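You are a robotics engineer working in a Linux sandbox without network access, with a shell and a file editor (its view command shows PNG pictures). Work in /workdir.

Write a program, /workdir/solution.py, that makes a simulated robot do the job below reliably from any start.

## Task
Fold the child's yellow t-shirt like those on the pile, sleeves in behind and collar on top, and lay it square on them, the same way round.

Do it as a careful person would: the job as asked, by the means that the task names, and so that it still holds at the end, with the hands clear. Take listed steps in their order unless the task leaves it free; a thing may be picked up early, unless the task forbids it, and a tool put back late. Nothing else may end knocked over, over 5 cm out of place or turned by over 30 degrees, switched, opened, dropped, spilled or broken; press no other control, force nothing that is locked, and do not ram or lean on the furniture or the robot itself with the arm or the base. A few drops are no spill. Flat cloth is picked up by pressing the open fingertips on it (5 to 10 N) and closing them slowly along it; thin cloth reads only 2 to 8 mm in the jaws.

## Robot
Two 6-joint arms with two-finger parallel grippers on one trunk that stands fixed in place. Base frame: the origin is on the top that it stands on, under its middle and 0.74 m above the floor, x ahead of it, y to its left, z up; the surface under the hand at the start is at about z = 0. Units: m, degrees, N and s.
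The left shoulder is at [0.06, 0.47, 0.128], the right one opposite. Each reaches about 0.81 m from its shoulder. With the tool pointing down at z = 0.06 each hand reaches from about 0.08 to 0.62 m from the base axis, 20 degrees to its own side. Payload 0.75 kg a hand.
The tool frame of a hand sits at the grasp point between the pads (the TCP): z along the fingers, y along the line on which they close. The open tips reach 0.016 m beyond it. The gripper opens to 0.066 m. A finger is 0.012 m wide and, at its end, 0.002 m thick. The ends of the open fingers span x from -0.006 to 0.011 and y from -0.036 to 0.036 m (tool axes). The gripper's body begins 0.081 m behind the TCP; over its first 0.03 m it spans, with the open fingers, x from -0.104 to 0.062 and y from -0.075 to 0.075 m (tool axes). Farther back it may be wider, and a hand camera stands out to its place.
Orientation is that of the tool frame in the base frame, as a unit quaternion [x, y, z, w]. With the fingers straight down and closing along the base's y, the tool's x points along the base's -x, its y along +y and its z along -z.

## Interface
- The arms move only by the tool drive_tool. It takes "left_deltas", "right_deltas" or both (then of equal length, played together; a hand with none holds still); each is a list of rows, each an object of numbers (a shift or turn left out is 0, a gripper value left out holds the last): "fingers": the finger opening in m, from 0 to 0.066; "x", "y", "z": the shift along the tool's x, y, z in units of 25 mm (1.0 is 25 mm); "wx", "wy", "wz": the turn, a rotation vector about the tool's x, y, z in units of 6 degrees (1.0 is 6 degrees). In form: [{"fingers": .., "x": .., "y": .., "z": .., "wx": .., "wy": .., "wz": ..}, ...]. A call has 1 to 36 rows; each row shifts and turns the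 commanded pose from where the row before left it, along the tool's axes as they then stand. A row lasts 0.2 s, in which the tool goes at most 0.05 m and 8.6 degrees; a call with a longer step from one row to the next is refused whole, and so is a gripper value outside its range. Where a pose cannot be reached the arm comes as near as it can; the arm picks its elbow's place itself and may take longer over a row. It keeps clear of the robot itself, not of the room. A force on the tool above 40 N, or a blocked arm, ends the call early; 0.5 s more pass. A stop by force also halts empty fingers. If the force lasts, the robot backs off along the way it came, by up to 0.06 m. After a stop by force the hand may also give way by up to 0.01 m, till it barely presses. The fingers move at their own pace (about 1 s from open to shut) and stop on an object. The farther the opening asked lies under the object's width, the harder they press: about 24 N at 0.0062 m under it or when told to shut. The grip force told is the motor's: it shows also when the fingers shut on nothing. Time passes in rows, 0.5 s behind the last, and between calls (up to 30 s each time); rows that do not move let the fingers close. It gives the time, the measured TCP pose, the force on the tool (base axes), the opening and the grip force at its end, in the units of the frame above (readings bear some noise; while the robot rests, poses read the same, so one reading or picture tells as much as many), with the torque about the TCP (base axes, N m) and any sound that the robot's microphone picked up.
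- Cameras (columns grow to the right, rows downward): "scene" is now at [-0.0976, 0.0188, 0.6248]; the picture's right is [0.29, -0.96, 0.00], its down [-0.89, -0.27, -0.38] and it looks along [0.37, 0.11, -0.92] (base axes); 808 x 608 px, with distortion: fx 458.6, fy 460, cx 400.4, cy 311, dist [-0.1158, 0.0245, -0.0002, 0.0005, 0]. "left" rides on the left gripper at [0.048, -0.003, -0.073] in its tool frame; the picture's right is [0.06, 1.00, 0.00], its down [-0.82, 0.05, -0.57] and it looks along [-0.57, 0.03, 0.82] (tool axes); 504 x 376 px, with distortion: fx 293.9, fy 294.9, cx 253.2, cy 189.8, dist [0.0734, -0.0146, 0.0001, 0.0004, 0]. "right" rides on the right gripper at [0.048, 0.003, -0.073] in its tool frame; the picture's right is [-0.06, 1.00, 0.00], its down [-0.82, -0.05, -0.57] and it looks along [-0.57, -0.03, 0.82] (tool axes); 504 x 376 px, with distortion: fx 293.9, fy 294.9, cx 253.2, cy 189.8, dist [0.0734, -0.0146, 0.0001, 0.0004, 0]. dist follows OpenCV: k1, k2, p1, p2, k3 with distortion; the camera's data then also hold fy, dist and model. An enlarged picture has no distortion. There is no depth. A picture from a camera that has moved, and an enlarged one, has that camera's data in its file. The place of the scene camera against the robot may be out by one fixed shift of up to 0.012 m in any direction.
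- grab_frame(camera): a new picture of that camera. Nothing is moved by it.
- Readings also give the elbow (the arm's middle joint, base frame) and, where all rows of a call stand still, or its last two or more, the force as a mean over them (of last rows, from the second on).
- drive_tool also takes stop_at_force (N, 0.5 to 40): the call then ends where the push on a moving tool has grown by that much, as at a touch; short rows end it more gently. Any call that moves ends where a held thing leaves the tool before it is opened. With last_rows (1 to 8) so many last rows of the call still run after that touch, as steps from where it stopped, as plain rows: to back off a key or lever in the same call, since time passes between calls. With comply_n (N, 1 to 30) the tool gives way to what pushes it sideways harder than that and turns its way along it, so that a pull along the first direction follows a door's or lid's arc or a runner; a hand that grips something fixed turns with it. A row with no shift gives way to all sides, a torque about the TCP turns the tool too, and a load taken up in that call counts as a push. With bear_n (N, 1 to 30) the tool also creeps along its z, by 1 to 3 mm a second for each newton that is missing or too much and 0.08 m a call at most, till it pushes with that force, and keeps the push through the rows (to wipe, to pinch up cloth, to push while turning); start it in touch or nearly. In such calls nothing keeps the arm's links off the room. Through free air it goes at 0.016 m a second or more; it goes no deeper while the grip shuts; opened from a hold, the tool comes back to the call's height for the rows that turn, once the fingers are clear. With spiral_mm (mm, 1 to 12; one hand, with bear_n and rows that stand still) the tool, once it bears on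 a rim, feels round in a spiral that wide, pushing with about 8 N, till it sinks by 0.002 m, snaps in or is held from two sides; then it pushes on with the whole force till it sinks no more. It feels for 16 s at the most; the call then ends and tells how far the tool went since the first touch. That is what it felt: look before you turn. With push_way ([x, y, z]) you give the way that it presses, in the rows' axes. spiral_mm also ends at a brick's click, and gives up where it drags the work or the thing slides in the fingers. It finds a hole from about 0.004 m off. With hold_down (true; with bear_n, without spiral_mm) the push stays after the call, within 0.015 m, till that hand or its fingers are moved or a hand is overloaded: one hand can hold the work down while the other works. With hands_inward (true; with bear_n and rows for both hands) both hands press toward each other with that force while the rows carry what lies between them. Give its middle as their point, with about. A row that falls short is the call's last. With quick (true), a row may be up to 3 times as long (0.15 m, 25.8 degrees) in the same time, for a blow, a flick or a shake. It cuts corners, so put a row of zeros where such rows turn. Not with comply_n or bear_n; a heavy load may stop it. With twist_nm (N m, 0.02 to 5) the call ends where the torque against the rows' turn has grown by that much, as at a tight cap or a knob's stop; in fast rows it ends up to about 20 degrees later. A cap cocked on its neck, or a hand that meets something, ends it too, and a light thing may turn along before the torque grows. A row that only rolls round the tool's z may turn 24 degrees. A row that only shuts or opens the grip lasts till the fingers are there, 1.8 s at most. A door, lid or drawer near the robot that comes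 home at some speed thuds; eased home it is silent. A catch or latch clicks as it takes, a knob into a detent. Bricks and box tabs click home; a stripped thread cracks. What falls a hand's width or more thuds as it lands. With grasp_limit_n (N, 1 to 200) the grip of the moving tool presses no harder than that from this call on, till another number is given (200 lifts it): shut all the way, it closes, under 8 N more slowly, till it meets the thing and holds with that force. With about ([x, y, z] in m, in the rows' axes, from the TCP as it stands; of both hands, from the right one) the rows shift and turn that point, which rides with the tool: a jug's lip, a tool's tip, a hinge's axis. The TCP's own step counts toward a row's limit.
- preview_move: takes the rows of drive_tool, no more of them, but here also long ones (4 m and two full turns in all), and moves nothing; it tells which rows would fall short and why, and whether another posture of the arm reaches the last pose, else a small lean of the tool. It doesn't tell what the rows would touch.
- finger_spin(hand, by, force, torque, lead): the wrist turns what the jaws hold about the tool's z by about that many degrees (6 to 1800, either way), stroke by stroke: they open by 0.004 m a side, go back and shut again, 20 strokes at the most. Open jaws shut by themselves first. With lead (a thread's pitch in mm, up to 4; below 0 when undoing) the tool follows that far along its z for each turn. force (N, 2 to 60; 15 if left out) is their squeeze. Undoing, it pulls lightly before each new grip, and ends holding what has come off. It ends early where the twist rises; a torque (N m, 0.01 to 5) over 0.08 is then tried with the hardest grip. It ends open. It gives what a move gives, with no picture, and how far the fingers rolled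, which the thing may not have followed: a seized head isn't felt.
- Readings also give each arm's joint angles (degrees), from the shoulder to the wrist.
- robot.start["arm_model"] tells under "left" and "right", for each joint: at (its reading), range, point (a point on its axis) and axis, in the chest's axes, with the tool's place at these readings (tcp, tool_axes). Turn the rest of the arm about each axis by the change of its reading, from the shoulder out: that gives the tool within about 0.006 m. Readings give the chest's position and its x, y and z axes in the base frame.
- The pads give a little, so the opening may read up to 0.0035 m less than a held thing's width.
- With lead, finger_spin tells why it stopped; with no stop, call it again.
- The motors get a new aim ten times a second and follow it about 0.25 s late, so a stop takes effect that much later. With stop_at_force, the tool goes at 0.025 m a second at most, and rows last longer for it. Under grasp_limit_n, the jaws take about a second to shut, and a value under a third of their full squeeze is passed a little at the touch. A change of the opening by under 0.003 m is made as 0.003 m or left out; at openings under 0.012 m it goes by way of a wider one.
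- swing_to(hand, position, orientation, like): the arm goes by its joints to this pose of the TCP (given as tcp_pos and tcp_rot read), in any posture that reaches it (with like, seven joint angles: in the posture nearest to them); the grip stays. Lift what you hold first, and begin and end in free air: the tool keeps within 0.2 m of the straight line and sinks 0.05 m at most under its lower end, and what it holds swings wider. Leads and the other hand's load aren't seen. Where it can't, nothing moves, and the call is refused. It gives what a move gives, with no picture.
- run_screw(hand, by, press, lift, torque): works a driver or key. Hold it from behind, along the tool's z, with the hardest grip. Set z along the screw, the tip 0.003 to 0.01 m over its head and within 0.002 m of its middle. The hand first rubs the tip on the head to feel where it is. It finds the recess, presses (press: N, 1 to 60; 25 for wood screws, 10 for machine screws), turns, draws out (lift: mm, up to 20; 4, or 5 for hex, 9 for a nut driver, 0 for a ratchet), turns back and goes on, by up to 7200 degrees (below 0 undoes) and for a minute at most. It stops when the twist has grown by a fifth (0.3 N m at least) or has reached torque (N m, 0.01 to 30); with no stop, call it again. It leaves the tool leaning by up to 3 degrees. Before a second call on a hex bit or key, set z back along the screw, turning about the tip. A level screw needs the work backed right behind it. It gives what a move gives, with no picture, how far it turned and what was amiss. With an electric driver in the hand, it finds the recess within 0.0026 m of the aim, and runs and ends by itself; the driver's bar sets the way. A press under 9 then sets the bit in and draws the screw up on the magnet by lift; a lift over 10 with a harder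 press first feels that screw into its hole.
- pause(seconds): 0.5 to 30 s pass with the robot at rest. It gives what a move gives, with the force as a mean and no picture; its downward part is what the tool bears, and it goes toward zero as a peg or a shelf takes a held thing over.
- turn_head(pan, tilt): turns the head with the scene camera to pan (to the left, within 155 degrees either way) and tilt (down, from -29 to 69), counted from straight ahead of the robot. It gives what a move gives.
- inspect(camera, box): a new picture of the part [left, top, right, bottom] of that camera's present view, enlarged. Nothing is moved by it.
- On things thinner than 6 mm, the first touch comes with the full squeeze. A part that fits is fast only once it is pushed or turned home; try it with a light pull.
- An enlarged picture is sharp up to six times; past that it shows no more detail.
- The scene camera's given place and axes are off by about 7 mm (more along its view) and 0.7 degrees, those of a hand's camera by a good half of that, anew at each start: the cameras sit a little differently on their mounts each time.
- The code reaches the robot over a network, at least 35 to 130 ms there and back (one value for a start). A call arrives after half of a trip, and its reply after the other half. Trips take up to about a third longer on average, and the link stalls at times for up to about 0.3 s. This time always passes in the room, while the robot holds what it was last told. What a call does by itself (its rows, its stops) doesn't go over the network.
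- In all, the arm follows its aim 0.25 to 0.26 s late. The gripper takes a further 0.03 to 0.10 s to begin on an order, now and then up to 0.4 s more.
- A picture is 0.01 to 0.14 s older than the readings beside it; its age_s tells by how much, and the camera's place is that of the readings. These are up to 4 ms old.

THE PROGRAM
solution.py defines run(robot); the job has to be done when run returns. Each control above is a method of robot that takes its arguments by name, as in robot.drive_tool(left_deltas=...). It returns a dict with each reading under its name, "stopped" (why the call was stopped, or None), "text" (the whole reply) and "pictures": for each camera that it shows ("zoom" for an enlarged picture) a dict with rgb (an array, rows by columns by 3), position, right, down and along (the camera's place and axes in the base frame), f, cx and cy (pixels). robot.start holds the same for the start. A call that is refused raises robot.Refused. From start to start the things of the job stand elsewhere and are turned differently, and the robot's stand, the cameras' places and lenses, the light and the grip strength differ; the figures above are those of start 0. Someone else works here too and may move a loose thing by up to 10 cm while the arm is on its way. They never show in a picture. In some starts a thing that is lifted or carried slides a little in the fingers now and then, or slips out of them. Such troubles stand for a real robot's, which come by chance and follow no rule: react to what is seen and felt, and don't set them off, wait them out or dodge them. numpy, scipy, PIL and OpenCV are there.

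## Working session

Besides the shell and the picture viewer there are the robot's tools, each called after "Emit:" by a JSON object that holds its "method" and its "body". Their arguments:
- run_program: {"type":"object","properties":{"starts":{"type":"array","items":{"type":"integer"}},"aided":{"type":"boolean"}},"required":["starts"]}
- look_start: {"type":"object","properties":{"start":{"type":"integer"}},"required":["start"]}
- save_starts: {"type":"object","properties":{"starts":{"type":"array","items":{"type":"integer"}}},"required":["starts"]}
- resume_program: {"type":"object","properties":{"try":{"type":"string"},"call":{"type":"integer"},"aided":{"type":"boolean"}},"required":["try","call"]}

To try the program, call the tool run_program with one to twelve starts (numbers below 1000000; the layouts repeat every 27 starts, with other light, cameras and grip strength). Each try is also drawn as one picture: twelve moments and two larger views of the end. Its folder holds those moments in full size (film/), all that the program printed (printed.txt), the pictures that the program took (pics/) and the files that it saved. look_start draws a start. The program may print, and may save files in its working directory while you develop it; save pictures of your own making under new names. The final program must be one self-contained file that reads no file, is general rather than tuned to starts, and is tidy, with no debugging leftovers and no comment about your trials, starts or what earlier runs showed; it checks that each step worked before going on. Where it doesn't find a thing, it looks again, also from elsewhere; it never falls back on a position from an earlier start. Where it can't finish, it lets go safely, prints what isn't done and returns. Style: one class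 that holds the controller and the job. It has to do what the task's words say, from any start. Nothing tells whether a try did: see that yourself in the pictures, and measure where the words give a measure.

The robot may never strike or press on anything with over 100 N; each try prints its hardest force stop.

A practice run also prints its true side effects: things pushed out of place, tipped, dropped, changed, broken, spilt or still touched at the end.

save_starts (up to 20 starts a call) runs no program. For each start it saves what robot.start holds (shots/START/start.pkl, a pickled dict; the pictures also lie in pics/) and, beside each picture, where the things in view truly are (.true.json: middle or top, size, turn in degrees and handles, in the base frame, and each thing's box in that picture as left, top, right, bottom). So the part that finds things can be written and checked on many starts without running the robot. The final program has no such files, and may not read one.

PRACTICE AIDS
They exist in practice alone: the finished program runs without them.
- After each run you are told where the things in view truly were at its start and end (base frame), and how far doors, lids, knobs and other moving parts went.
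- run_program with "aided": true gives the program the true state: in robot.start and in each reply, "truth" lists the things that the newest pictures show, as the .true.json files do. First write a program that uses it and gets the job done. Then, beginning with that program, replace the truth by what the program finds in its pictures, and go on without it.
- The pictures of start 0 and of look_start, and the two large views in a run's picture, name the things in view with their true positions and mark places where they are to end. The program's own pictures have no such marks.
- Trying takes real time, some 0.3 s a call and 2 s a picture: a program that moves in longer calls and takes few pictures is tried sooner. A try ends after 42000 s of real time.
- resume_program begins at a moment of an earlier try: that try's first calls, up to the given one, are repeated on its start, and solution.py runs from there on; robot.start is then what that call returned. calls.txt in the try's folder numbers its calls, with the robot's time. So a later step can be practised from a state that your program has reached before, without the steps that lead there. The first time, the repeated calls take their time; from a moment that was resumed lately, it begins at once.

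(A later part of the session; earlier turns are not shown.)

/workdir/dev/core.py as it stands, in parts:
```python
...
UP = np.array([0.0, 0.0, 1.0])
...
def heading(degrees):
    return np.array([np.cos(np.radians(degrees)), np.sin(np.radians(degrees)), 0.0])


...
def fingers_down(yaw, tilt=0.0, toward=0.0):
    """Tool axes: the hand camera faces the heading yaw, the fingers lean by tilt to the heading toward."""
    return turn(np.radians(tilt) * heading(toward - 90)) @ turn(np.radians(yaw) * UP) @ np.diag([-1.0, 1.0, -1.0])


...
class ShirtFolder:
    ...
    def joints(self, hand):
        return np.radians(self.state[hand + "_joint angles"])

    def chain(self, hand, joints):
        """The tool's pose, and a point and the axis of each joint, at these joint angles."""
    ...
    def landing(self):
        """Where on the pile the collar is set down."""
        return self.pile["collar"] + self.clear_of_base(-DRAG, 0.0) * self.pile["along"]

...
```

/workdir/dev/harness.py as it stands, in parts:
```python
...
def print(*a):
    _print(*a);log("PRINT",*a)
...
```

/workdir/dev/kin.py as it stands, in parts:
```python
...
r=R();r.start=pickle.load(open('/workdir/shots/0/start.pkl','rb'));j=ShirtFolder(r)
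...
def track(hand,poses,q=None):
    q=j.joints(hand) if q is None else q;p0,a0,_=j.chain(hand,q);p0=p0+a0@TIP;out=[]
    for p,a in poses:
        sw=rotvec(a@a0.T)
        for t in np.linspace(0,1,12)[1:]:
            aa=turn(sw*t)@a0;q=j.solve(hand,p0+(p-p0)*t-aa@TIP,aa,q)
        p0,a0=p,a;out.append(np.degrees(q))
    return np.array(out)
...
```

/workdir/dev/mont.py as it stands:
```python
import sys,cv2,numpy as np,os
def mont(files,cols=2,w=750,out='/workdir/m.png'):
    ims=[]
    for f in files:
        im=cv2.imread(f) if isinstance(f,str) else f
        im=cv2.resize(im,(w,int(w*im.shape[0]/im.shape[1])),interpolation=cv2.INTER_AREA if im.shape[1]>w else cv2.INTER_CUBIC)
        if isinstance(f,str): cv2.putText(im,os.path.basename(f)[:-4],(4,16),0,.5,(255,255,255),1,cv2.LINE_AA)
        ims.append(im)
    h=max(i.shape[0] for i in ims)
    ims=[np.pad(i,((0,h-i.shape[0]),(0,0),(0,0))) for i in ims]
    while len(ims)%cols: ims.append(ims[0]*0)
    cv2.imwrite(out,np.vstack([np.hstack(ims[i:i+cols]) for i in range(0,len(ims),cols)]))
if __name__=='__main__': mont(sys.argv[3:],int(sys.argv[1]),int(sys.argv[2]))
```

Emit:
{"method": "resume_program", "body": {"try": "044_start437", "call": 114, "aided": true}}

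```text
start 437: the program crashed; ended at 189 s after 27 calls; force stops 0; side effects: child tee is still touched; picture: runs/047_start437/film.png
truly, at the start (base frame, m): yellow t-shirt middle [0.241, 0.02, 0.002], its own corners (two of the hem, then the upper outer ends) [[0.424, 0.155, 0.002], [0.423, -0.114, 0.005], [0.154, -0.189, 0.003], [0.154, 0.229, 0.003]], the middle of its top edge [0.081, 0.02, 0.002], 100% lying open; folded pink t-shirt middle [0.247, 0.363, 0.03], turned 126.0 degrees; folded teal t-shirt middle [0.246, 0.374, 0.01], turned 123.0 degrees
truly, at the end (base frame, m): yellow t-shirt middle [0.18, 0.318, 0.171], its own corners (two of the hem, then the upper outer ends) [[0.199, 0.29, 0.063], [0.177, 0.381, 0.061], [0.182, 0.29, 0.166], [0.157, 0.341, 0.169]], the middle of its top edge [0.159, 0.294, 0.092], 12% lying open; folded pink t-shirt middle [0.247, 0.363, 0.03], turned 126.0 degrees; folded teal t-shirt middle [0.246, 0.374, 0.01], turned 123.0 degrees
Traceback (most recent call last):
  File "solution.py", line 953, in run
    s=X(robot);log({});s.stack();s.evaluate()
                       ~~~~~~~^^
  File "solution.py", line 825, in stack
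    self.lay_packet(packet["length"])
    ~~~~~~~~~~~~~~~^^^^^^^^^^^^^^^^^^
  File "solution.py", line 945, in lay_packet
    s.move({'left':(p[0][0]+.04*UP,p[0][1],None)},.025)
    ~~~~~~^^^^^^^^^^^^^^^^^^^^^^^^^^^^^^^^^^^^^^^^^^^^^
  File "solution.py", line 234, in move
    self.follow({hand: [(self.goal[hand][0] + shift * part, turn(swing * part) @ self.goal[hand][1], goals[hand][2])
    ~~~~~~~~~~~^^^^^^^^^^^^^^^^^^^^^^^^^^^^^^^^^^^^^^^^^^^^^^^^^^^^^^^^^^^^^^^^^^^^^^^^^^^^^^^^^^^^^^^^^^^^^^^^^^^^^
  File "solution.py", line 205, in follow
    if not all(self.drive({hand: [row[hand] for row in rows[first:first + 36]] for hand in paths})
           ~~~^^^^^^^^^^^^^^^^^^^^^^^^^^^^^^^^^^^^^^^^^^^^^^^^^^^^^^^^^^^^^^^^^^^^^^^^^^^^^^^^^^^^
  File "solution.py", line 205, in <genexpr>
    if not all(self.drive({hand: [row[hand] for row in rows[first:first + 36]] for hand in paths})
               ~~~~~~~~~~^^^^^^^^^^^^^^^^^^^^^^^^^^^^^^^^^^^^^^^^^^^^^^^^^^^^^^^^^^^^^^^^^^^^^^^^^
  File "solution.py", line 903, in drive
    try: return super().drive(rows)
                ~~~~~~~~~~~~~^^^^^^
  File "solution.py", line 223, in drive
    require(not self.state["stopped"], f"the arm was stopped ({self.state['stopped']})")
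    ~~~~~~~^^^^^^^^^^^^^^^^^^^^^^^^^^^^^^^^^^^^^^^^^^^^^^^^^^^^^^^^^^^^^^^^^^^^^^^^^^^^^
  File "solution.py", line 76, in require
    raise RuntimeError(trouble)
RuntimeError: the arm was stopped (stopped in row 5 (left hand): the arm was blocked (upper arm on something outside); the commanded pose is now the measured one)
```

```bash
cd /workdir; F=""; for d in $(ls -d runs/* | tail -3); do F="$F $(ls $d/p*_trial_z.png) $(ls $d/p*_evaluate_l.png|head -1)"; grep -E ">>|BACKOUT" $d/log.txt | head -3; done; python3 dev/mont.py 5 350 $F
```

```text
   >> the left upper arm leant on something, up to 35 N
   >> hardest press of base, trunk or arm so far: 34 N
   >> stops so far: 1
   >> the left upper arm leant on something, up to 33 N
   >> hardest press of base, trunk or arm so far: 32 N
   >> stops so far: 1
   >> the left upper arm leant on something, up to 52 N
   >> hardest press of base, trunk or arm so far: 44 N
   >> stops so far: 1ls: cannot access 'runs/045_start433/p*_evaluate_l.png': No such file or directory
ls: cannot access 'runs/046_start440/p*_evaluate_l.png': No such file or directory
ls: cannot access 'runs/047_start437/p*_evaluate_l.png': No such file or directory
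```

View /workdir/m.png

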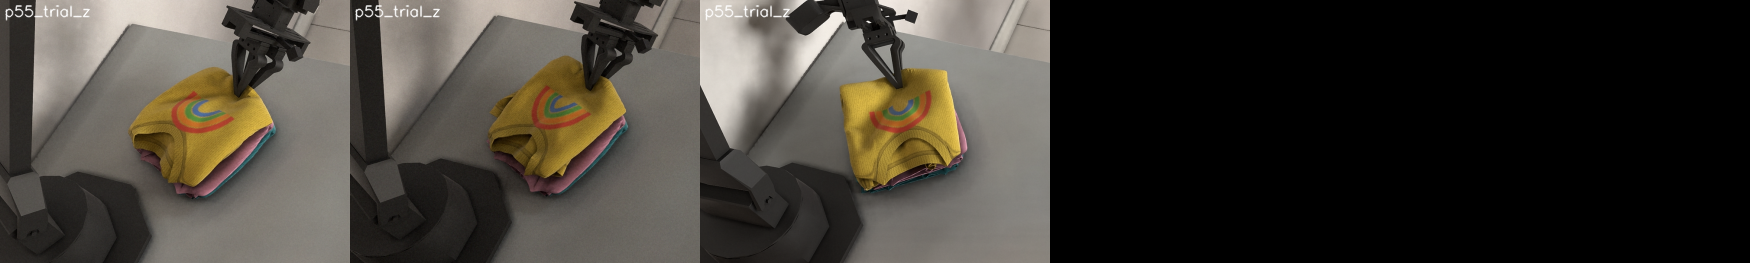

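```bash
cd /workdir; for d in runs/04[5-7]*; do grep -E "^#" $d/log.txt | tail -2 | cut -c1-110; done; cat dev/kin.py | head -40; ls shots | head -40 | tr '\n' ' '; ls runs/045_start433/film
```

```text
#141 lay_packe l t186 r855 [200 381 233] e [-2  1  0] F [0.2, 0.6, -6.0] op 4.8 
#142 lay_packe l t187 r871 [175 394 230] e [0 0 0] F [-1.4, 1.2, -5.2] op 4.6 stopped in row 5 (left hand): th
#141 lay_packe l t186 r982 [186 384 236] e [-1  0  1] F [-0.6, 2.0, -5.6] op 5.4 
#142 lay_packe l t187 r994 [169 393 232] e [0 0 0] F [-0.4, 2.2, -4.9] op 5.1 stopped in row 5 (left hand): th
#140 lay_packe l t188 r728 [196 327 232] e [-3 -1  1] F [-1.0, 1.3, -5.0] op 5.4 
#141 lay_packe l t189 r739 [181 316 231] e [0 0 0] F [-0.6, -0.1, -2.8] op 5.6 stopped in row 5 (left hand): t
import pickle,numpy as np
from core import *
class R: pass
r=R();r.start=pickle.load(open('/workdir/shots/0/start.pkl','rb'));j=ShirtFolder(r)
print(np.array(j.model['left']['range']).tolist(), j.model['left']['at'])
def track(hand,poses,q=None):
    q=j.joints(hand) if q is None else q;p0,a0,_=j.chain(hand,q);p0=p0+a0@TIP;out=[]
    for p,a in poses:
        sw=rotvec(a@a0.T)
        for t in np.linspace(0,1,12)[1:]:
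            aa=turn(sw*t)@a0;q=j.solve(hand,p0+(p-p0)*t-aa@TIP,aa,q)
        p0,a0=p,a;out.append(np.degrees(q))
    return np.array(out)
if __name__=='__main__':
  for end in ([.30,.02],[.27,.02],[.30,.08],[.30,-.05],[.35,.02]):
   for yaw in(-15,0,10,20):
    along=heading(yaw);grip=np.r_[end,0]-.025*along;ax=fingers_down(yaw-90,25,yaw+180)
    P=[(np.array([.33,.3,.24]),fingers_down(-35)),(grip+.1*UP,ax),(grip,ax)]+[(grip+(0.01+0.21*np.sin(a))*UP-(0.006+0.09*(1-np.cos(a)))*along,fingers_down(yaw-90,25*(1-a/np.pi*2),yaw+180)) for a in np.linspace(0,np.pi/2,6)[1:]]
    Q=track('left',P)[1:];print(end,yaw,'min',Q.min(0).round().astype(int),'max',Q.max(0).round().astype(int))
0 1 10 11 12 13 2 3 4 5 6 7 8 9 00_0s.png
01_13s.png
02_36s.png
03_48s.png
04_70s.png
05_81s.png
06_103s.png
07_117s.png
08_143s.png
09_154s.png
10_172s.png
11_187s.png
```

View /workdir/runs/045_start433/film.png

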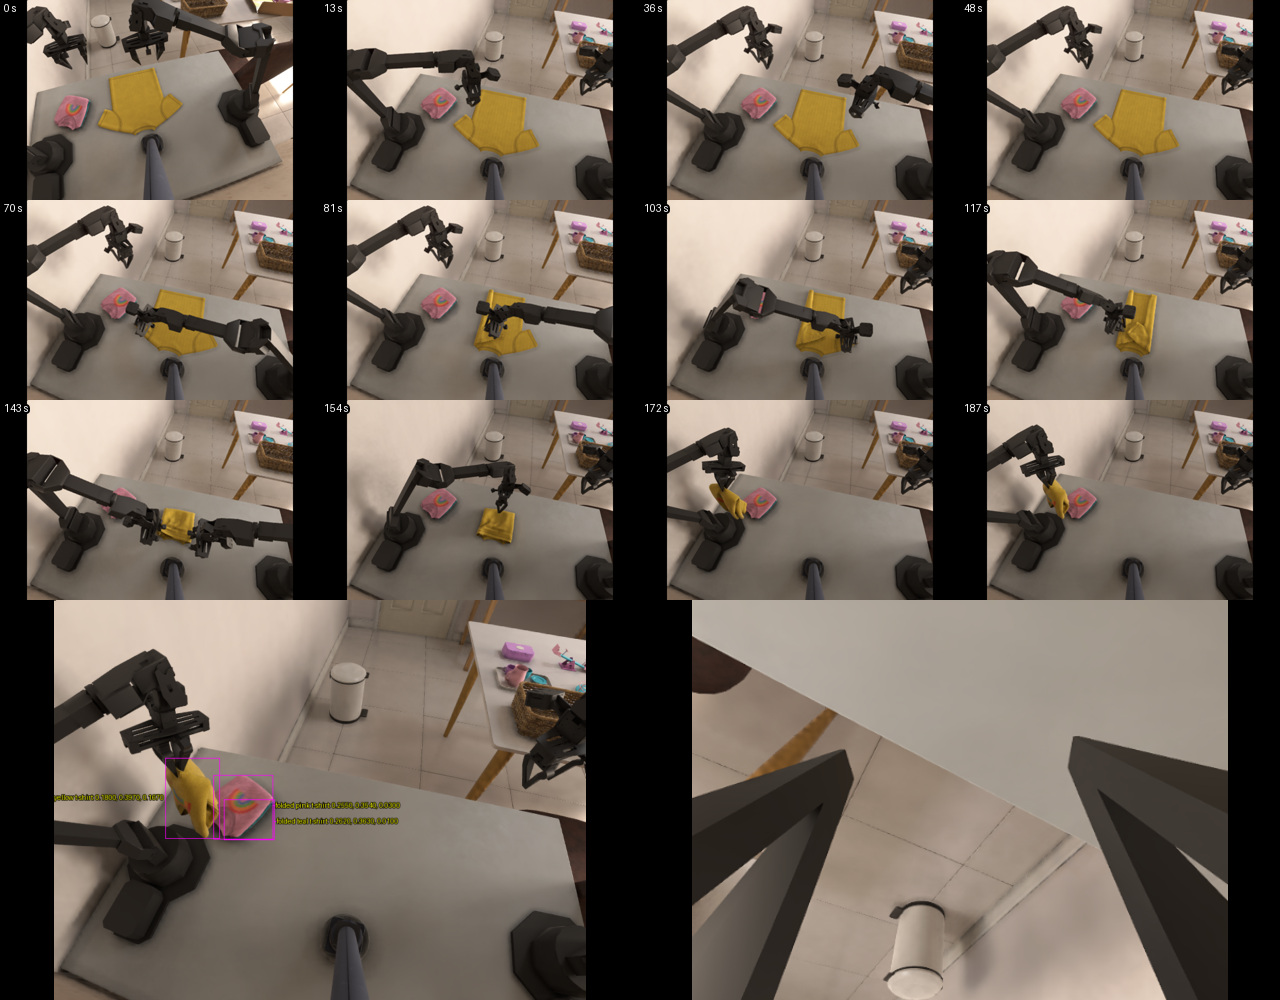

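```bash
cd /workdir/dev; cat > elb.py <<'E'
from kin import *
def elbow(q): return j.chain('left',np.radians(q))[2][3,0]
print('start elbow',elbow(np.degrees(j.joints('left'))).round(3),r.start['left_elbow'])
park=(np.array([.33,.3,.24]),fingers_down(-35))
for p,yaw,t in(((.175,.394,.23),-28,17),((.169,.393,.232),-26,17),((.181,.316,.231),34,21)):
    q=track('left',[park,(np.array(p),fingers_down(yaw+90,t,yaw+180))])[-1];print('blocked',elbow(q).round(3),q.round())
piles=[(.295,.366,23),(.255,.354,-26),(.312,.305,3),(.28,.391,25),(.275,.416,-25),(.247,.363,36),(.298,.396,16),(.306,.344,22),(.237,.358,-24),(.264,.353,-30),(.279,.386,-19),(.259,.346,21),(.327,.365,0),(.277,.418,10),(.235,.42,36),(.235,.42,0),(.235,.42,-30),(.235,.36,10),(.235,.36,36),(.235,.30,36),(.235,.3,0),(.235,.3,-30)]
for x,y,yaw in piles:
    A=heading(yaw);j.pile=dict(along=A,across=np.cross(UP,A),collar=np.array([x,y+.004,0])-.086*A);o=[]
    for t in(35,45):
        L=j.landing();Q=track('left',[park,(L+.235*UP,fingers_down(yaw+90,t,yaw+180)),(L+.198*UP,fingers_down(yaw+90,t,yaw+180))])[1:]
        o.append((max(elbow(q)[1] for q in Q).round(3),Q[0][[0,1,3,4,5,6]].round().astype(int)))
    print(x,y,yaw,'r',np.linalg.norm(L[:2]-[.06,.47]).round(3),*o[0],'|',*o[1])
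print('park',elbow(track('left',[park])[0]).round(3))
E
python3 elb.py
```

```text
Traceback (most recent call last):
  File "/workdir/dev/elb.py", line 1, in <module>
    from kin import *
  File "/workdir/dev/kin.py", line 4, in <module>
    r=R();r.start=pickle.load(open('/workdir/shots/0/start.pkl','rb'));j=ShirtFolder(r)
                                                                         ~~~~~~~~~~~^^^
  File "/workdir/dev/core.py", line 87, in __init__
    self.troubles = (RuntimeError, ValueError, robot.Refused)
                                               ^^^^^^^^^^^^^
AttributeError: 'R' object has no attribute 'Refused'
```

```bash
cd /workdir/dev; sed -i 's/class R: pass/class R: Refused=KeyError/' kin.py; python3 elb.py
```

```text
[[-175.0, 175.0], [-104.0, 70.0], [0.0, 0.0], [2.0, 178.0], [-175.0, 175.0], [-105.0, 126.0], [-175.0, 175.0]] [39.88, 4.72, 0.0, 88.73, 0.01, 87.91, 39.68]
start elbow [0.125 0.416 0.422] [0.1242, 0.4161, 0.422]
blocked [-0.024  0.522  0.417] [ 32. -30.   0. 116.   1. 111.  94.]
blocked [-0.027  0.525  0.416] [ 32. -31.   0. 117.   2. 111.  97.]
blocked [-0.012  0.513  0.422] [ 31. -27.   0. 115.  19. 101. 157.]
0.295 0.366 23 r 0.194 0.484 [ 22 -18 112  26 111 138] | 0.474 [ 17 -14 113  30 115 135]
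0.255 0.354 -26 r 0.113 0.501 [ 30 -23 116   3 122  94] | 0.485 [ 29 -17 116   3 126  94]
0.312 0.305 3 r 0.217 0.466 [ 32 -10 104  21 114 128] | 0.454 [ 29  -5 103  25 119 127]
0.28 0.391 25 r 0.17 0.488 [ 17 -23 116  25 112 136] | 0.478 [ 13 -18 116  29 117 133]
0.275 0.416 -25 r 0.121 0.484 [ 14 -22 116  -7 121  77] | 0.477 [ 15 -17 115  -8 126  78]
0.247 0.363 36 r 0.195 0.507 [ 27 -27 119  32 104 156] | 0.492 [ 20 -24 121  38 107 150]
0.298 0.396 16 r 0.164 0.481 [ 15 -19 113  19 116 125] | 0.473 [ 12 -14 113  23 121 123]
0.306 0.344 22 r 0.216 0.478 [ 25 -15 109  26 109 141] | 0.468 [ 21 -10 109  32 114 137]
0.237 0.358 -24 r 0.115 0.502 [ 30 -23 116   4 122  98] | 0.485 [ 30 -17 116   5 126  97]
0.264 0.353 -30 r 0.119 0.497 [ 29 -22 115  -1 122  89] | 0.482 [ 29 -16 115  -1 126  89]
0.279 0.386 -19 r 0.119 0.489 [ 20 -22 115   1 122  91] | 0.478 [ 20 -16 115   1 126  91]
0.259 0.346 21 r 0.186 0.5 [ 29 -23 116  28 109 144] | 0.486 [ 24 -19 117  33 113 140]
0.327 0.365 0 r 0.183 0.472 [ 20 -12 106  13 118 113] | 0.462 [ 18  -7 105  16 124 112]
0.277 0.418 10 r 0.138 0.479 [ 10 -21 114  13 119 113] | 0.473 [  8 -15 114  15 124 112]
0.235 0.42 36 r 0.147 0.476 [  4 -27 119  24 114 135] | 0.47 [  0 -22 120  28 118 131]
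0.235 0.42 0 r 0.114 0.483 [ 11 -24 117   8 121 103] | 0.476 [ 10 -18 116   9 126 102]
0.235 0.42 -30 r 0.114 0.491 [ 18 -24 117  -8 121  76] | 0.482 [ 19 -18 117  -9 126  77]
0.235 0.36 10 r 0.158 0.491 [ 23 -21 115  20 116 127] | 0.479 [ 20 -16 115  24 120 125]
0.235 0.36 36 r 0.192 0.514 [ 29 -29 120  32 103 158] | 0.498 [ 22 -26 123  39 107 151]
0.235 0.3 36 r 0.247 0.507 [ 41 -22 115  34  95 168] | 0.496 [ 35 -20 118  42  97 160]
0.235 0.3 0 r 0.177 0.504 [ 42 -21 114  24 112 136] | 0.486 [ 38 -16 115  29 116 133]
0.235 0.3 -30 r 0.133 0.503 [ 43 -20 114   9 121 105] | 0.482 [ 42 -15 113  10 125 104]
park [0.077 0.459 0.433]
```

```bash
cd /workdir; ls; ls dev; ls runs | tail -20; wc -l dev/core.py; sed -n 1,330p dev/core.py
```

```text
c.png
dev
m.png
m_end.png
m_over.png
m_pack.png
m_pic.png
m_strip.png
m_un.png
pics
runs
shots
solution.py
start0
a1.py
a2.py
a3.py
base.py
bord.py
cal.py
cm.py
core.py
core_016.py
core_017.py
core_018.py
core_022.py
core_023.py
core_024.py
core_025.py
core_026.py
core_old.py
crop.py
e2.py
e3.py
e4.py
e5.py
e6.py
e7.py
e8.py
edit1.py
elb.py
f1.py
f2.py
f3.py
fit2.pkl
fit2.py
fit3.py
g1.py
h1.py
h10.py
h11.py
h12.py
h2.py
h3.py
h4.py
h5.py
h6.py
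h7.py
h8.py
h9.py
hang.py
harness.py
hb.py
hg2.py
job.txt
kin.py
land.py
lib.py
mk.py
mk.sh
mont.py
q.py
r1.py
r2.py
r3.py
r4.py
reg.py
rep.py
see.sh
side.py
sl.py
st.py
t1.py
t10.py
t11.py
t12.py
t2.py
t3.py
t4.py
t5.py
t6.py
t7.py
t8.py
t9.py
tab.py
tv.py
un.py
vis.py
wid.npy
wid.py
039_start409
040_start410
041_start334
042_start359
043_start410
044_start432
044_start433
044_start436
044_start437
044_start440
044_start444
044_start461
044_start462
044_start463
044_start464
044_start467
044_start472
045_start433
046_start440
047_start437
867 dev/core.py
"""Folds the yellow t-shirt like those on the pile and lays it square on top of them.

The shirt lies face down. Its sides are folded in and its hem is brought over to the shoulders. The packet is
then lifted by its fold, turned round as it hangs, and laid out chest up on the pile.
"""
from contextlib import suppress

import cv2
import numpy as np
from scipy.ndimage import binary_fill_holes, map_coordinates
from scipy.optimize import least_squares
from scipy.spatial.transform import Rotation

HANDS = ("left", "right")
SIDES = {"left": 1, "right": -1}
UP = np.array([0.0, 0.0, 1.0])
LEVEL = np.array([1.0, 1.0, 0.0])
TIP = np.array([0.0, 0.0, 0.016])       # fingertips in the tool frame
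OPEN = 0.066
HEAD_POSES = ((15, 56), (0, 60), (30, 52), (-20, 56), (15, 45))     # pan and tilt to look from
GRID = np.stack(np.meshgrid(np.arange(0.0, 0.6, 0.001), np.arange(-0.45, 0.65, 0.001), 0.0,
                            indexing="ij"), -1)[:, :, 0]            # the table in millimetre cells

FLAT_Z, STRIP_Z, PACKET_Z = 0.002, 0.008, 0.015     # height of the shirt's outline: open, sides in, halved
RIM = 0.7                               # height of the pile's outline, as a part of its whole height
ROUNDING = 0.007                        # the pile is this much larger than its outline seems
SLEEVE_SLACK = 0.09                     # a sleeve is carried this much short of its mirror image, then drawn on
CREASE_BULGE = 0.001                    # a side's crease eases outward by this much when the sleeve is let go
HEM_INSET, SIDE_INSET = 0.013, 0.016    # where the hem's corners are pinched
FOLD_ALLOWANCE = 0.016                  # the chest half gets this much more than half of the length
SCOOP_TILT, SCOOP_OPENING = 25, 0.063   # the fingers as they take the packet by its fold
DRAG = 0.028                            # the collar lands this far short of its place, so that drawing smooths it
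LAYING_SKEW = 2.0                       # degrees to the left by which the shirt tends to come down turned
BASE_RADIUS = 0.112                     # the room that the left arm's base takes up
EDGE_TOLERANCE, JUT_TOLERANCE, TWIST_TOLERANCE = 0.025, 0.015, 12
RELAY_FROM = 1.25                       # laying it again loosens the fold, so it takes this many tolerances


def heading(degrees):
    return np.array([np.cos(np.radians(degrees)), np.sin(np.radians(degrees)), 0.0])


def bearing(vector):
    return np.degrees(np.arctan2(vector[1], vector[0]))


def turn(rotvec):
    return cv2.Rodrigues(np.asarray(rotvec, float))[0]


def rotvec(matrix):
    return Rotation.from_matrix(matrix).as_rotvec()


def fingers_down(yaw, tilt=0.0, toward=0.0):
    """Tool axes: the hand camera faces the heading yaw, the fingers lean by tilt to the heading toward."""
    return turn(np.radians(tilt) * heading(toward - 90)) @ turn(np.radians(yaw) * UP) @ np.diag([-1.0, 1.0, -1.0])


def grown(mask, cells):
    return cv2.distanceTransform((~mask).astype(np.uint8), cv2.DIST_L2, 5) <= cells


def shrunk(mask, cells):
    return ~grown(~mask, cells)


def patches(mask):
    """The connected parts of a mask, largest first."""
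    _, labels, stats, _ = cv2.connectedComponentsWithStats(mask.astype(np.uint8))
    return [labels == label + 1 for label in np.argsort(-stats[1:, cv2.CC_STAT_AREA])[:6]] or [mask]


def require(condition, trouble):
    if not condition:
        raise RuntimeError(trouble)


class ShirtFolder:
    """Poses are the true ones of the point between the fingertips, as (position, axes).

    Directions called "along" run from the collar down the shirt, "across" to the left of that.
    """

    def __init__(self, robot):
        self.robot = robot
        self.troubles = (RuntimeError, ValueError, robot.Refused)
        self.state = robot.start
        self.model = robot.start["arm_model"]
        self.chest = np.array(robot.start["chest position"], float)
        self.joint_error = {hand: np.zeros(7) for hand in HANDS}
        self.mount_error = {camera: np.zeros(6) for camera in HANDS + ("scene",)}
        self.lag_sums = {hand: np.tile([[0.1, 0.0, 0.0], [0.0, 0.02, 0.0]], (7, 1, 1)) for hand in HANDS}
        self.command, self.goal, self.trim, self.posture, self.drift = {}, {}, {}, {}, {}
        self.trail = {}                 # for each hand that holds cloth, the poses by which to put it back
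        self.overview = self.shirt = self.pile = self.laid = None
        for hand in HANDS:
            self.restart(hand)

    # ---------------------------------------------------------------- kinematics

    def joints(self, hand):
        return np.radians(self.state[hand + "_joint angles"])

    def chain(self, hand, joints):
        """The tool's pose, and a point and the axis of each joint, at these joint angles."""
        model = self.model[hand]
        axes, shift = np.eye(3), self.chest
        hinges = []
        angles = joints - np.radians(model["at"])
        for angle, point, axis in zip(angles, np.array(model["point"]), np.array(model["axis"])):
            hinges.append((axes @ point + shift, axes @ axis))
            step = turn(angle * axis)
            shift, axes = shift + axes @ (point - step @ point), axes @ step
        return axes @ model["tcp"] + shift, axes @ np.transpose(model["tool_axes"]), np.array(hinges)

    @staticmethod
    def displacement(hinges, angles):
        """The rigid motion that the hand makes when the joints turn on by these angles."""
        axes, shift = np.eye(3), np.zeros(3)
        for (point, axis), angle in zip(hinges, angles):
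            step = turn(angle * axis)
            shift, axes = shift + axes @ (point - step @ point), axes @ step
        return shift, axes

    def solve(self, hand, position, axes, joints):
        """Joint angles near the given ones for a pose of the tool."""
        for _ in range(6):
            at, turned, hinges = self.chain(hand, joints)
            miss = np.r_[position - at, 0.2 * rotvec(axes @ turned.T)]
            slope = np.c_[np.cross(hinges[:, 1], at - hinges[:, 0]), 0.2 * hinges[:, 1]]
            joints = joints + slope @ np.linalg.solve(slope.T @ slope + 1e-4 * np.eye(6), miss)
        return joints

    def reading(self, hand):
        """The tool's pose as the motors tell it."""
        return np.array(self.state[hand + "_tcp_pos"]), Rotation.from_quat(self.state[hand + "_tcp_rot"]).as_matrix()

    def pose(self, hand):
        """The fingertips' pose with the arm's errors taken out."""
        position, axes = self.reading(hand)
        shift, turned = self.displacement(self.chain(hand, self.joints(hand))[2], self.joint_error[hand])
        return turned @ (position + axes @ TIP) + shift, turned @ axes

    def resync(self, hand):
        """Makes the hand's goal the pose that it has."""
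        self.goal[hand], self.posture[hand] = self.pose(hand), self.joints(hand) + self.joint_error[hand]
        self.trim[hand], self.drift[hand] = np.zeros(3), np.zeros(7)

    def restart(self, hand):
        """Goes on from where the hand is, as the robot's own rows do after a stop."""
        self.command[hand] = self.reading(hand)
        self.resync(hand)

    def loads(self, hand):
        """What makes each joint rest off its aim: the way it last turned (friction) and the hand's lever (weight)."""
        position, _, hinges = self.chain(hand, self.posture[hand])
        lever = np.cross(hinges[:, 1], (hinges[5, 0] + position) / 2 - hinges[:, 0])[:, 2]
        return np.c_[self.drift[hand], lever]

    def learn_lag(self, hand):
        """Adds how far the joints now rest from their aim to the least-squares sums that predict it."""
        joints, loads = self.joints(hand), self.loads(hand)
        position, axes, _ = self.chain(hand, joints)
        (at, turned), (aim, aim_axes) = self.reading(hand), self.command[hand]
        lag = joints - self.solve(hand, position + aim - at, aim_axes @ turned.T @ axes, joints)
        self.lag_sums[hand] += loads[:, :, None] * np.c_[loads, lag][:, None, :]

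    def aim(self, hand, position, axes):
        """The pose to command next, so that the fingertips truly come to this one."""
        position = position + self.trim[hand] - axes @ TIP
        before, self.posture[hand] = self.posture[hand], self.solve(hand, position, axes, self.posture[hand])
        self.drift[hand] = np.clip(self.drift[hand] + (self.posture[hand] - before) / np.radians(0.5), -1, 1)
        sums = self.lag_sums[hand]
        lag = (np.linalg.solve(sums[..., :2], sums[..., 2:])[..., 0] * self.loads(hand)).sum(1)
        shift, turned = self.displacement(self.chain(hand, self.posture[hand])[2], -self.joint_error[hand] - lag)
        return turned @ position + shift, turned @ axes

    # ---------------------------------------------------------------- motion

    def rows(self, waypoints):
        """Rows that take each hand on to its (position, axes, opening)."""
        steps = {}
        for hand, (position, axes, _) in waypoints.items():
            (start, turned), self.command[hand] = self.command[hand], self.aim(hand, position, axes)
            steps[hand] = turned.T @ (self.command[hand][0] - start), rotvec(turned.T @ self.command[hand][1])
            self.goal[hand] = position, axes
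        count = 1 + int(max(max(np.linalg.norm(shift) / 0.049, np.degrees(np.linalg.norm(swing)) / 8.4)
                            for shift, swing in steps.values()))
        rows = [{} for _ in range(count)]
        for hand, (shift, swing) in steps.items():
            for index, row in enumerate(rows):
                step = np.r_[turn(-swing * index / count) @ shift / 0.025, np.degrees(swing) / 6] / count
                row[hand] = dict(zip(("x", "y", "z", "wx", "wy", "wz"), step.round(5).tolist()))
                if waypoints[hand][2] is not None:
                    row[hand]["fingers"] = round(float(waypoints[hand][2]), 5)
        return rows

    def follow(self, paths):
        """Plays equally long lists of (position, axes, opening), one for each hand; None keeps the opening."""
        waypoints = [dict(zip(paths, points)) for points in zip(*paths.values())]
        while waypoints:
            part = waypoints[:20]
            rows = [row for points in part for row in self.rows(points)]
            if not all(self.drive({hand: [row[hand] for row in rows[first:first + 36]] for hand in paths})
                       for first in range(0, len(rows), 36)):
                misses = [max(np.linalg.norm(self.goal[hand][0] - points[hand][0]) for hand in paths)
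                          for points in part]
                require(min(misses) < 0.03, "the place is out of the arm's reach")
                part = part[:np.argmin(misses) + 1]
            for hand in set(paths) & set(self.trail):
                self.trail[hand] += [points[hand][:2] for points in part]
            require(all(map(self.holds, self.trail)), "the cloth slipped out of the fingers")
            waypoints = waypoints[len(part):]

    def drive(self, rows):
        """Sends rows to the arms; tells whether all of them could be reached."""
        self.state = self.robot.drive_tool(**{hand + "_deltas": deltas for hand, deltas in rows.items()})
        short = self.state["stopped"] or "out of reach" in self.state["text"]
        if short:
            for hand in rows:
                self.restart(hand)
        require(not self.state["stopped"], f"the arm was stopped ({self.state['stopped']})")
        return not short

    def move(self, goals, step=0.035):
        """Takes each hand straight to its (position, axes, opening); None keeps the axes or the opening."""
        spans = {}
        for hand, (position, axes, _) in goals.items():
            start, turned = self.goal[hand]
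            spans[hand] = position - start, np.zeros(3) if axes is None else rotvec(axes @ turned.T)
        count = 1 + int(max(max(np.linalg.norm(shift) / step, np.degrees(np.linalg.norm(swing)) / 6.5)
                            for shift, swing in spans.values()))
        self.follow({hand: [(self.goal[hand][0] + shift * part, turn(swing * part) @ self.goal[hand][1], goals[hand][2])
                            for part in np.arange(1, count + 1) / count]
                     for hand, (shift, swing) in spans.items()})
        for hand, (position, _, _) in goals.items():
            if position[2] > 0.035 and hand not in self.trail:
                self.learn_lag(hand)

    def shift(self, hands, by, step=0.02):
        self.move({hand: (self.goal[hand][0] + by, None, None) for hand in hands}, step)

    def settle(self, hands):
        """Takes out what is left between the goal and the hand."""
        for _ in range(2):
            misses = {hand: self.goal[hand][0] - self.pose(hand)[0] for hand in hands}
            misses = {hand: miss for hand, miss in misses.items() if np.linalg.norm(miss) > 0.0025}
            if not misses:
                return
            for hand, miss in misses.items():
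                self.trim[hand] = np.clip(self.trim[hand] + 0.7 * miss, -0.015, 0.015)
            self.follow({hand: [(*self.goal[hand], None)] for hand in misses})

    def park(self, hands=HANDS):
        """Takes the hands up and aside, out of the scene camera's view of the work."""
        goals = {}
        for hand in hands:
            self.trim[hand] = np.zeros(3)
            goals[hand] = np.array([0.33, SIDES[hand] * 0.30, 0.24]), fingers_down(-35 * SIDES[hand]), OPEN
        self.move(goals, 0.04)

    # ---------------------------------------------------------------- gripping

    def holds(self, hand):
        return self.state[hand + "_opening"] > 0.0007

    def press(self, hands, force):
        """Lowers the fingertips till they bear with about this force, beyond the 3 N that friction shows."""
        for _ in range(5):
            missing = {hand: force + 3 - self.state[hand + "_ft_force"][2] for hand in hands}
            deeper = {hand: [(self.goal[hand][0] - UP * min(0.0013 * miss, 0.006), self.goal[hand][1], None)]
                      for hand, miss in missing.items() if miss > 1.2}
            if not deeper:
                return
            self.follow(deeper)

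    def touch_down(self, grips, opening, force, mask, height):
        """Sets the open fingers of each hand down at its (position, axes), if the shirt still lies as in the mask."""
        rest = {hand: position + UP * abs(axes[2, 1]) * opening / 2 for hand, (position, axes) in grips.items()}
        self.move({hand: (rest[hand] + 0.09 * UP, grips[hand][1], opening) for hand in grips}, 0.04)
        self.shift(grips, -0.05 * UP)
        self.settle(grips)
        strayed = self.cloth(self.picture("scene"), height) & ~grown(mask, 7)
        require(strayed.sum() < 400, "the shirt was moved")
        self.follow({hand: [(rest[hand] + over * UP, grips[hand][1], None) for over in (0.028, 0.016, 0.006, -0.004)]
                     for hand in grips})
        self.press(grips, force)

    def shut(self, hands):
        self.drive({hand: [{"fingers": 0.0}] for hand in hands})
        require(all(map(self.holds, hands)), "the fingers got no hold of the cloth")
        for hand in hands:
            self.trail[hand], self.trim[hand] = [self.pose(hand)], np.zeros(3)

    def release(self, hands, opening):
        for hand in hands:
            self.trail.pop(hand, None)
        self.drive({hand: [{"fingers": opening}] for hand in hands})

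    def withdraw(self, hand):
        """Lifts an empty hand and parks it, going by its joints where the straight way is barred."""
        try:
            self.shift([hand], np.clip(0.24 - self.goal[hand][0][2], 0, 0.09) * UP)
            self.park([hand])
        except self.troubles:
            start = self.robot.start
            self.state = self.robot.swing_to(hand=hand, position=start[hand + "_tcp_pos"],
                                             orientation=start[hand + "_tcp_rot"], like=start[hand + "_joint angles"])
            self.restart(hand)
            self.park([hand])

    def back_out(self):
        """Lays held cloth back where it was taken up, lets go, and takes the hands clear."""
        trails, self.trail = self.trail, {}
        if any(map(self.holds, trails)):
            with suppress(*self.troubles):
                self.follow({hand: [(*pose, None) for pose in trail[::-1]] for hand, trail in trails.items()})
        with suppress(*self.troubles):
            self.release(HANDS, 0.03)
        for hand in HANDS:
            self.withdraw(hand)

    @staticmethod
    def arch(start, end, height, rows, bulge=0.0):
        """Points of an arched path, with the part of the way that each has come."""
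        parts = np.linspace(0, 1, rows + 1)[1:]
        parts = (parts + (1 - np.cos(np.pi * parts)) / 2) / 2
        lift = UP * (height - (start[2] + end[2]) / 2) + bulge
        return [(start + (end - start) * part + lift * np.sin(np.pi * part), part) for part in parts]
```

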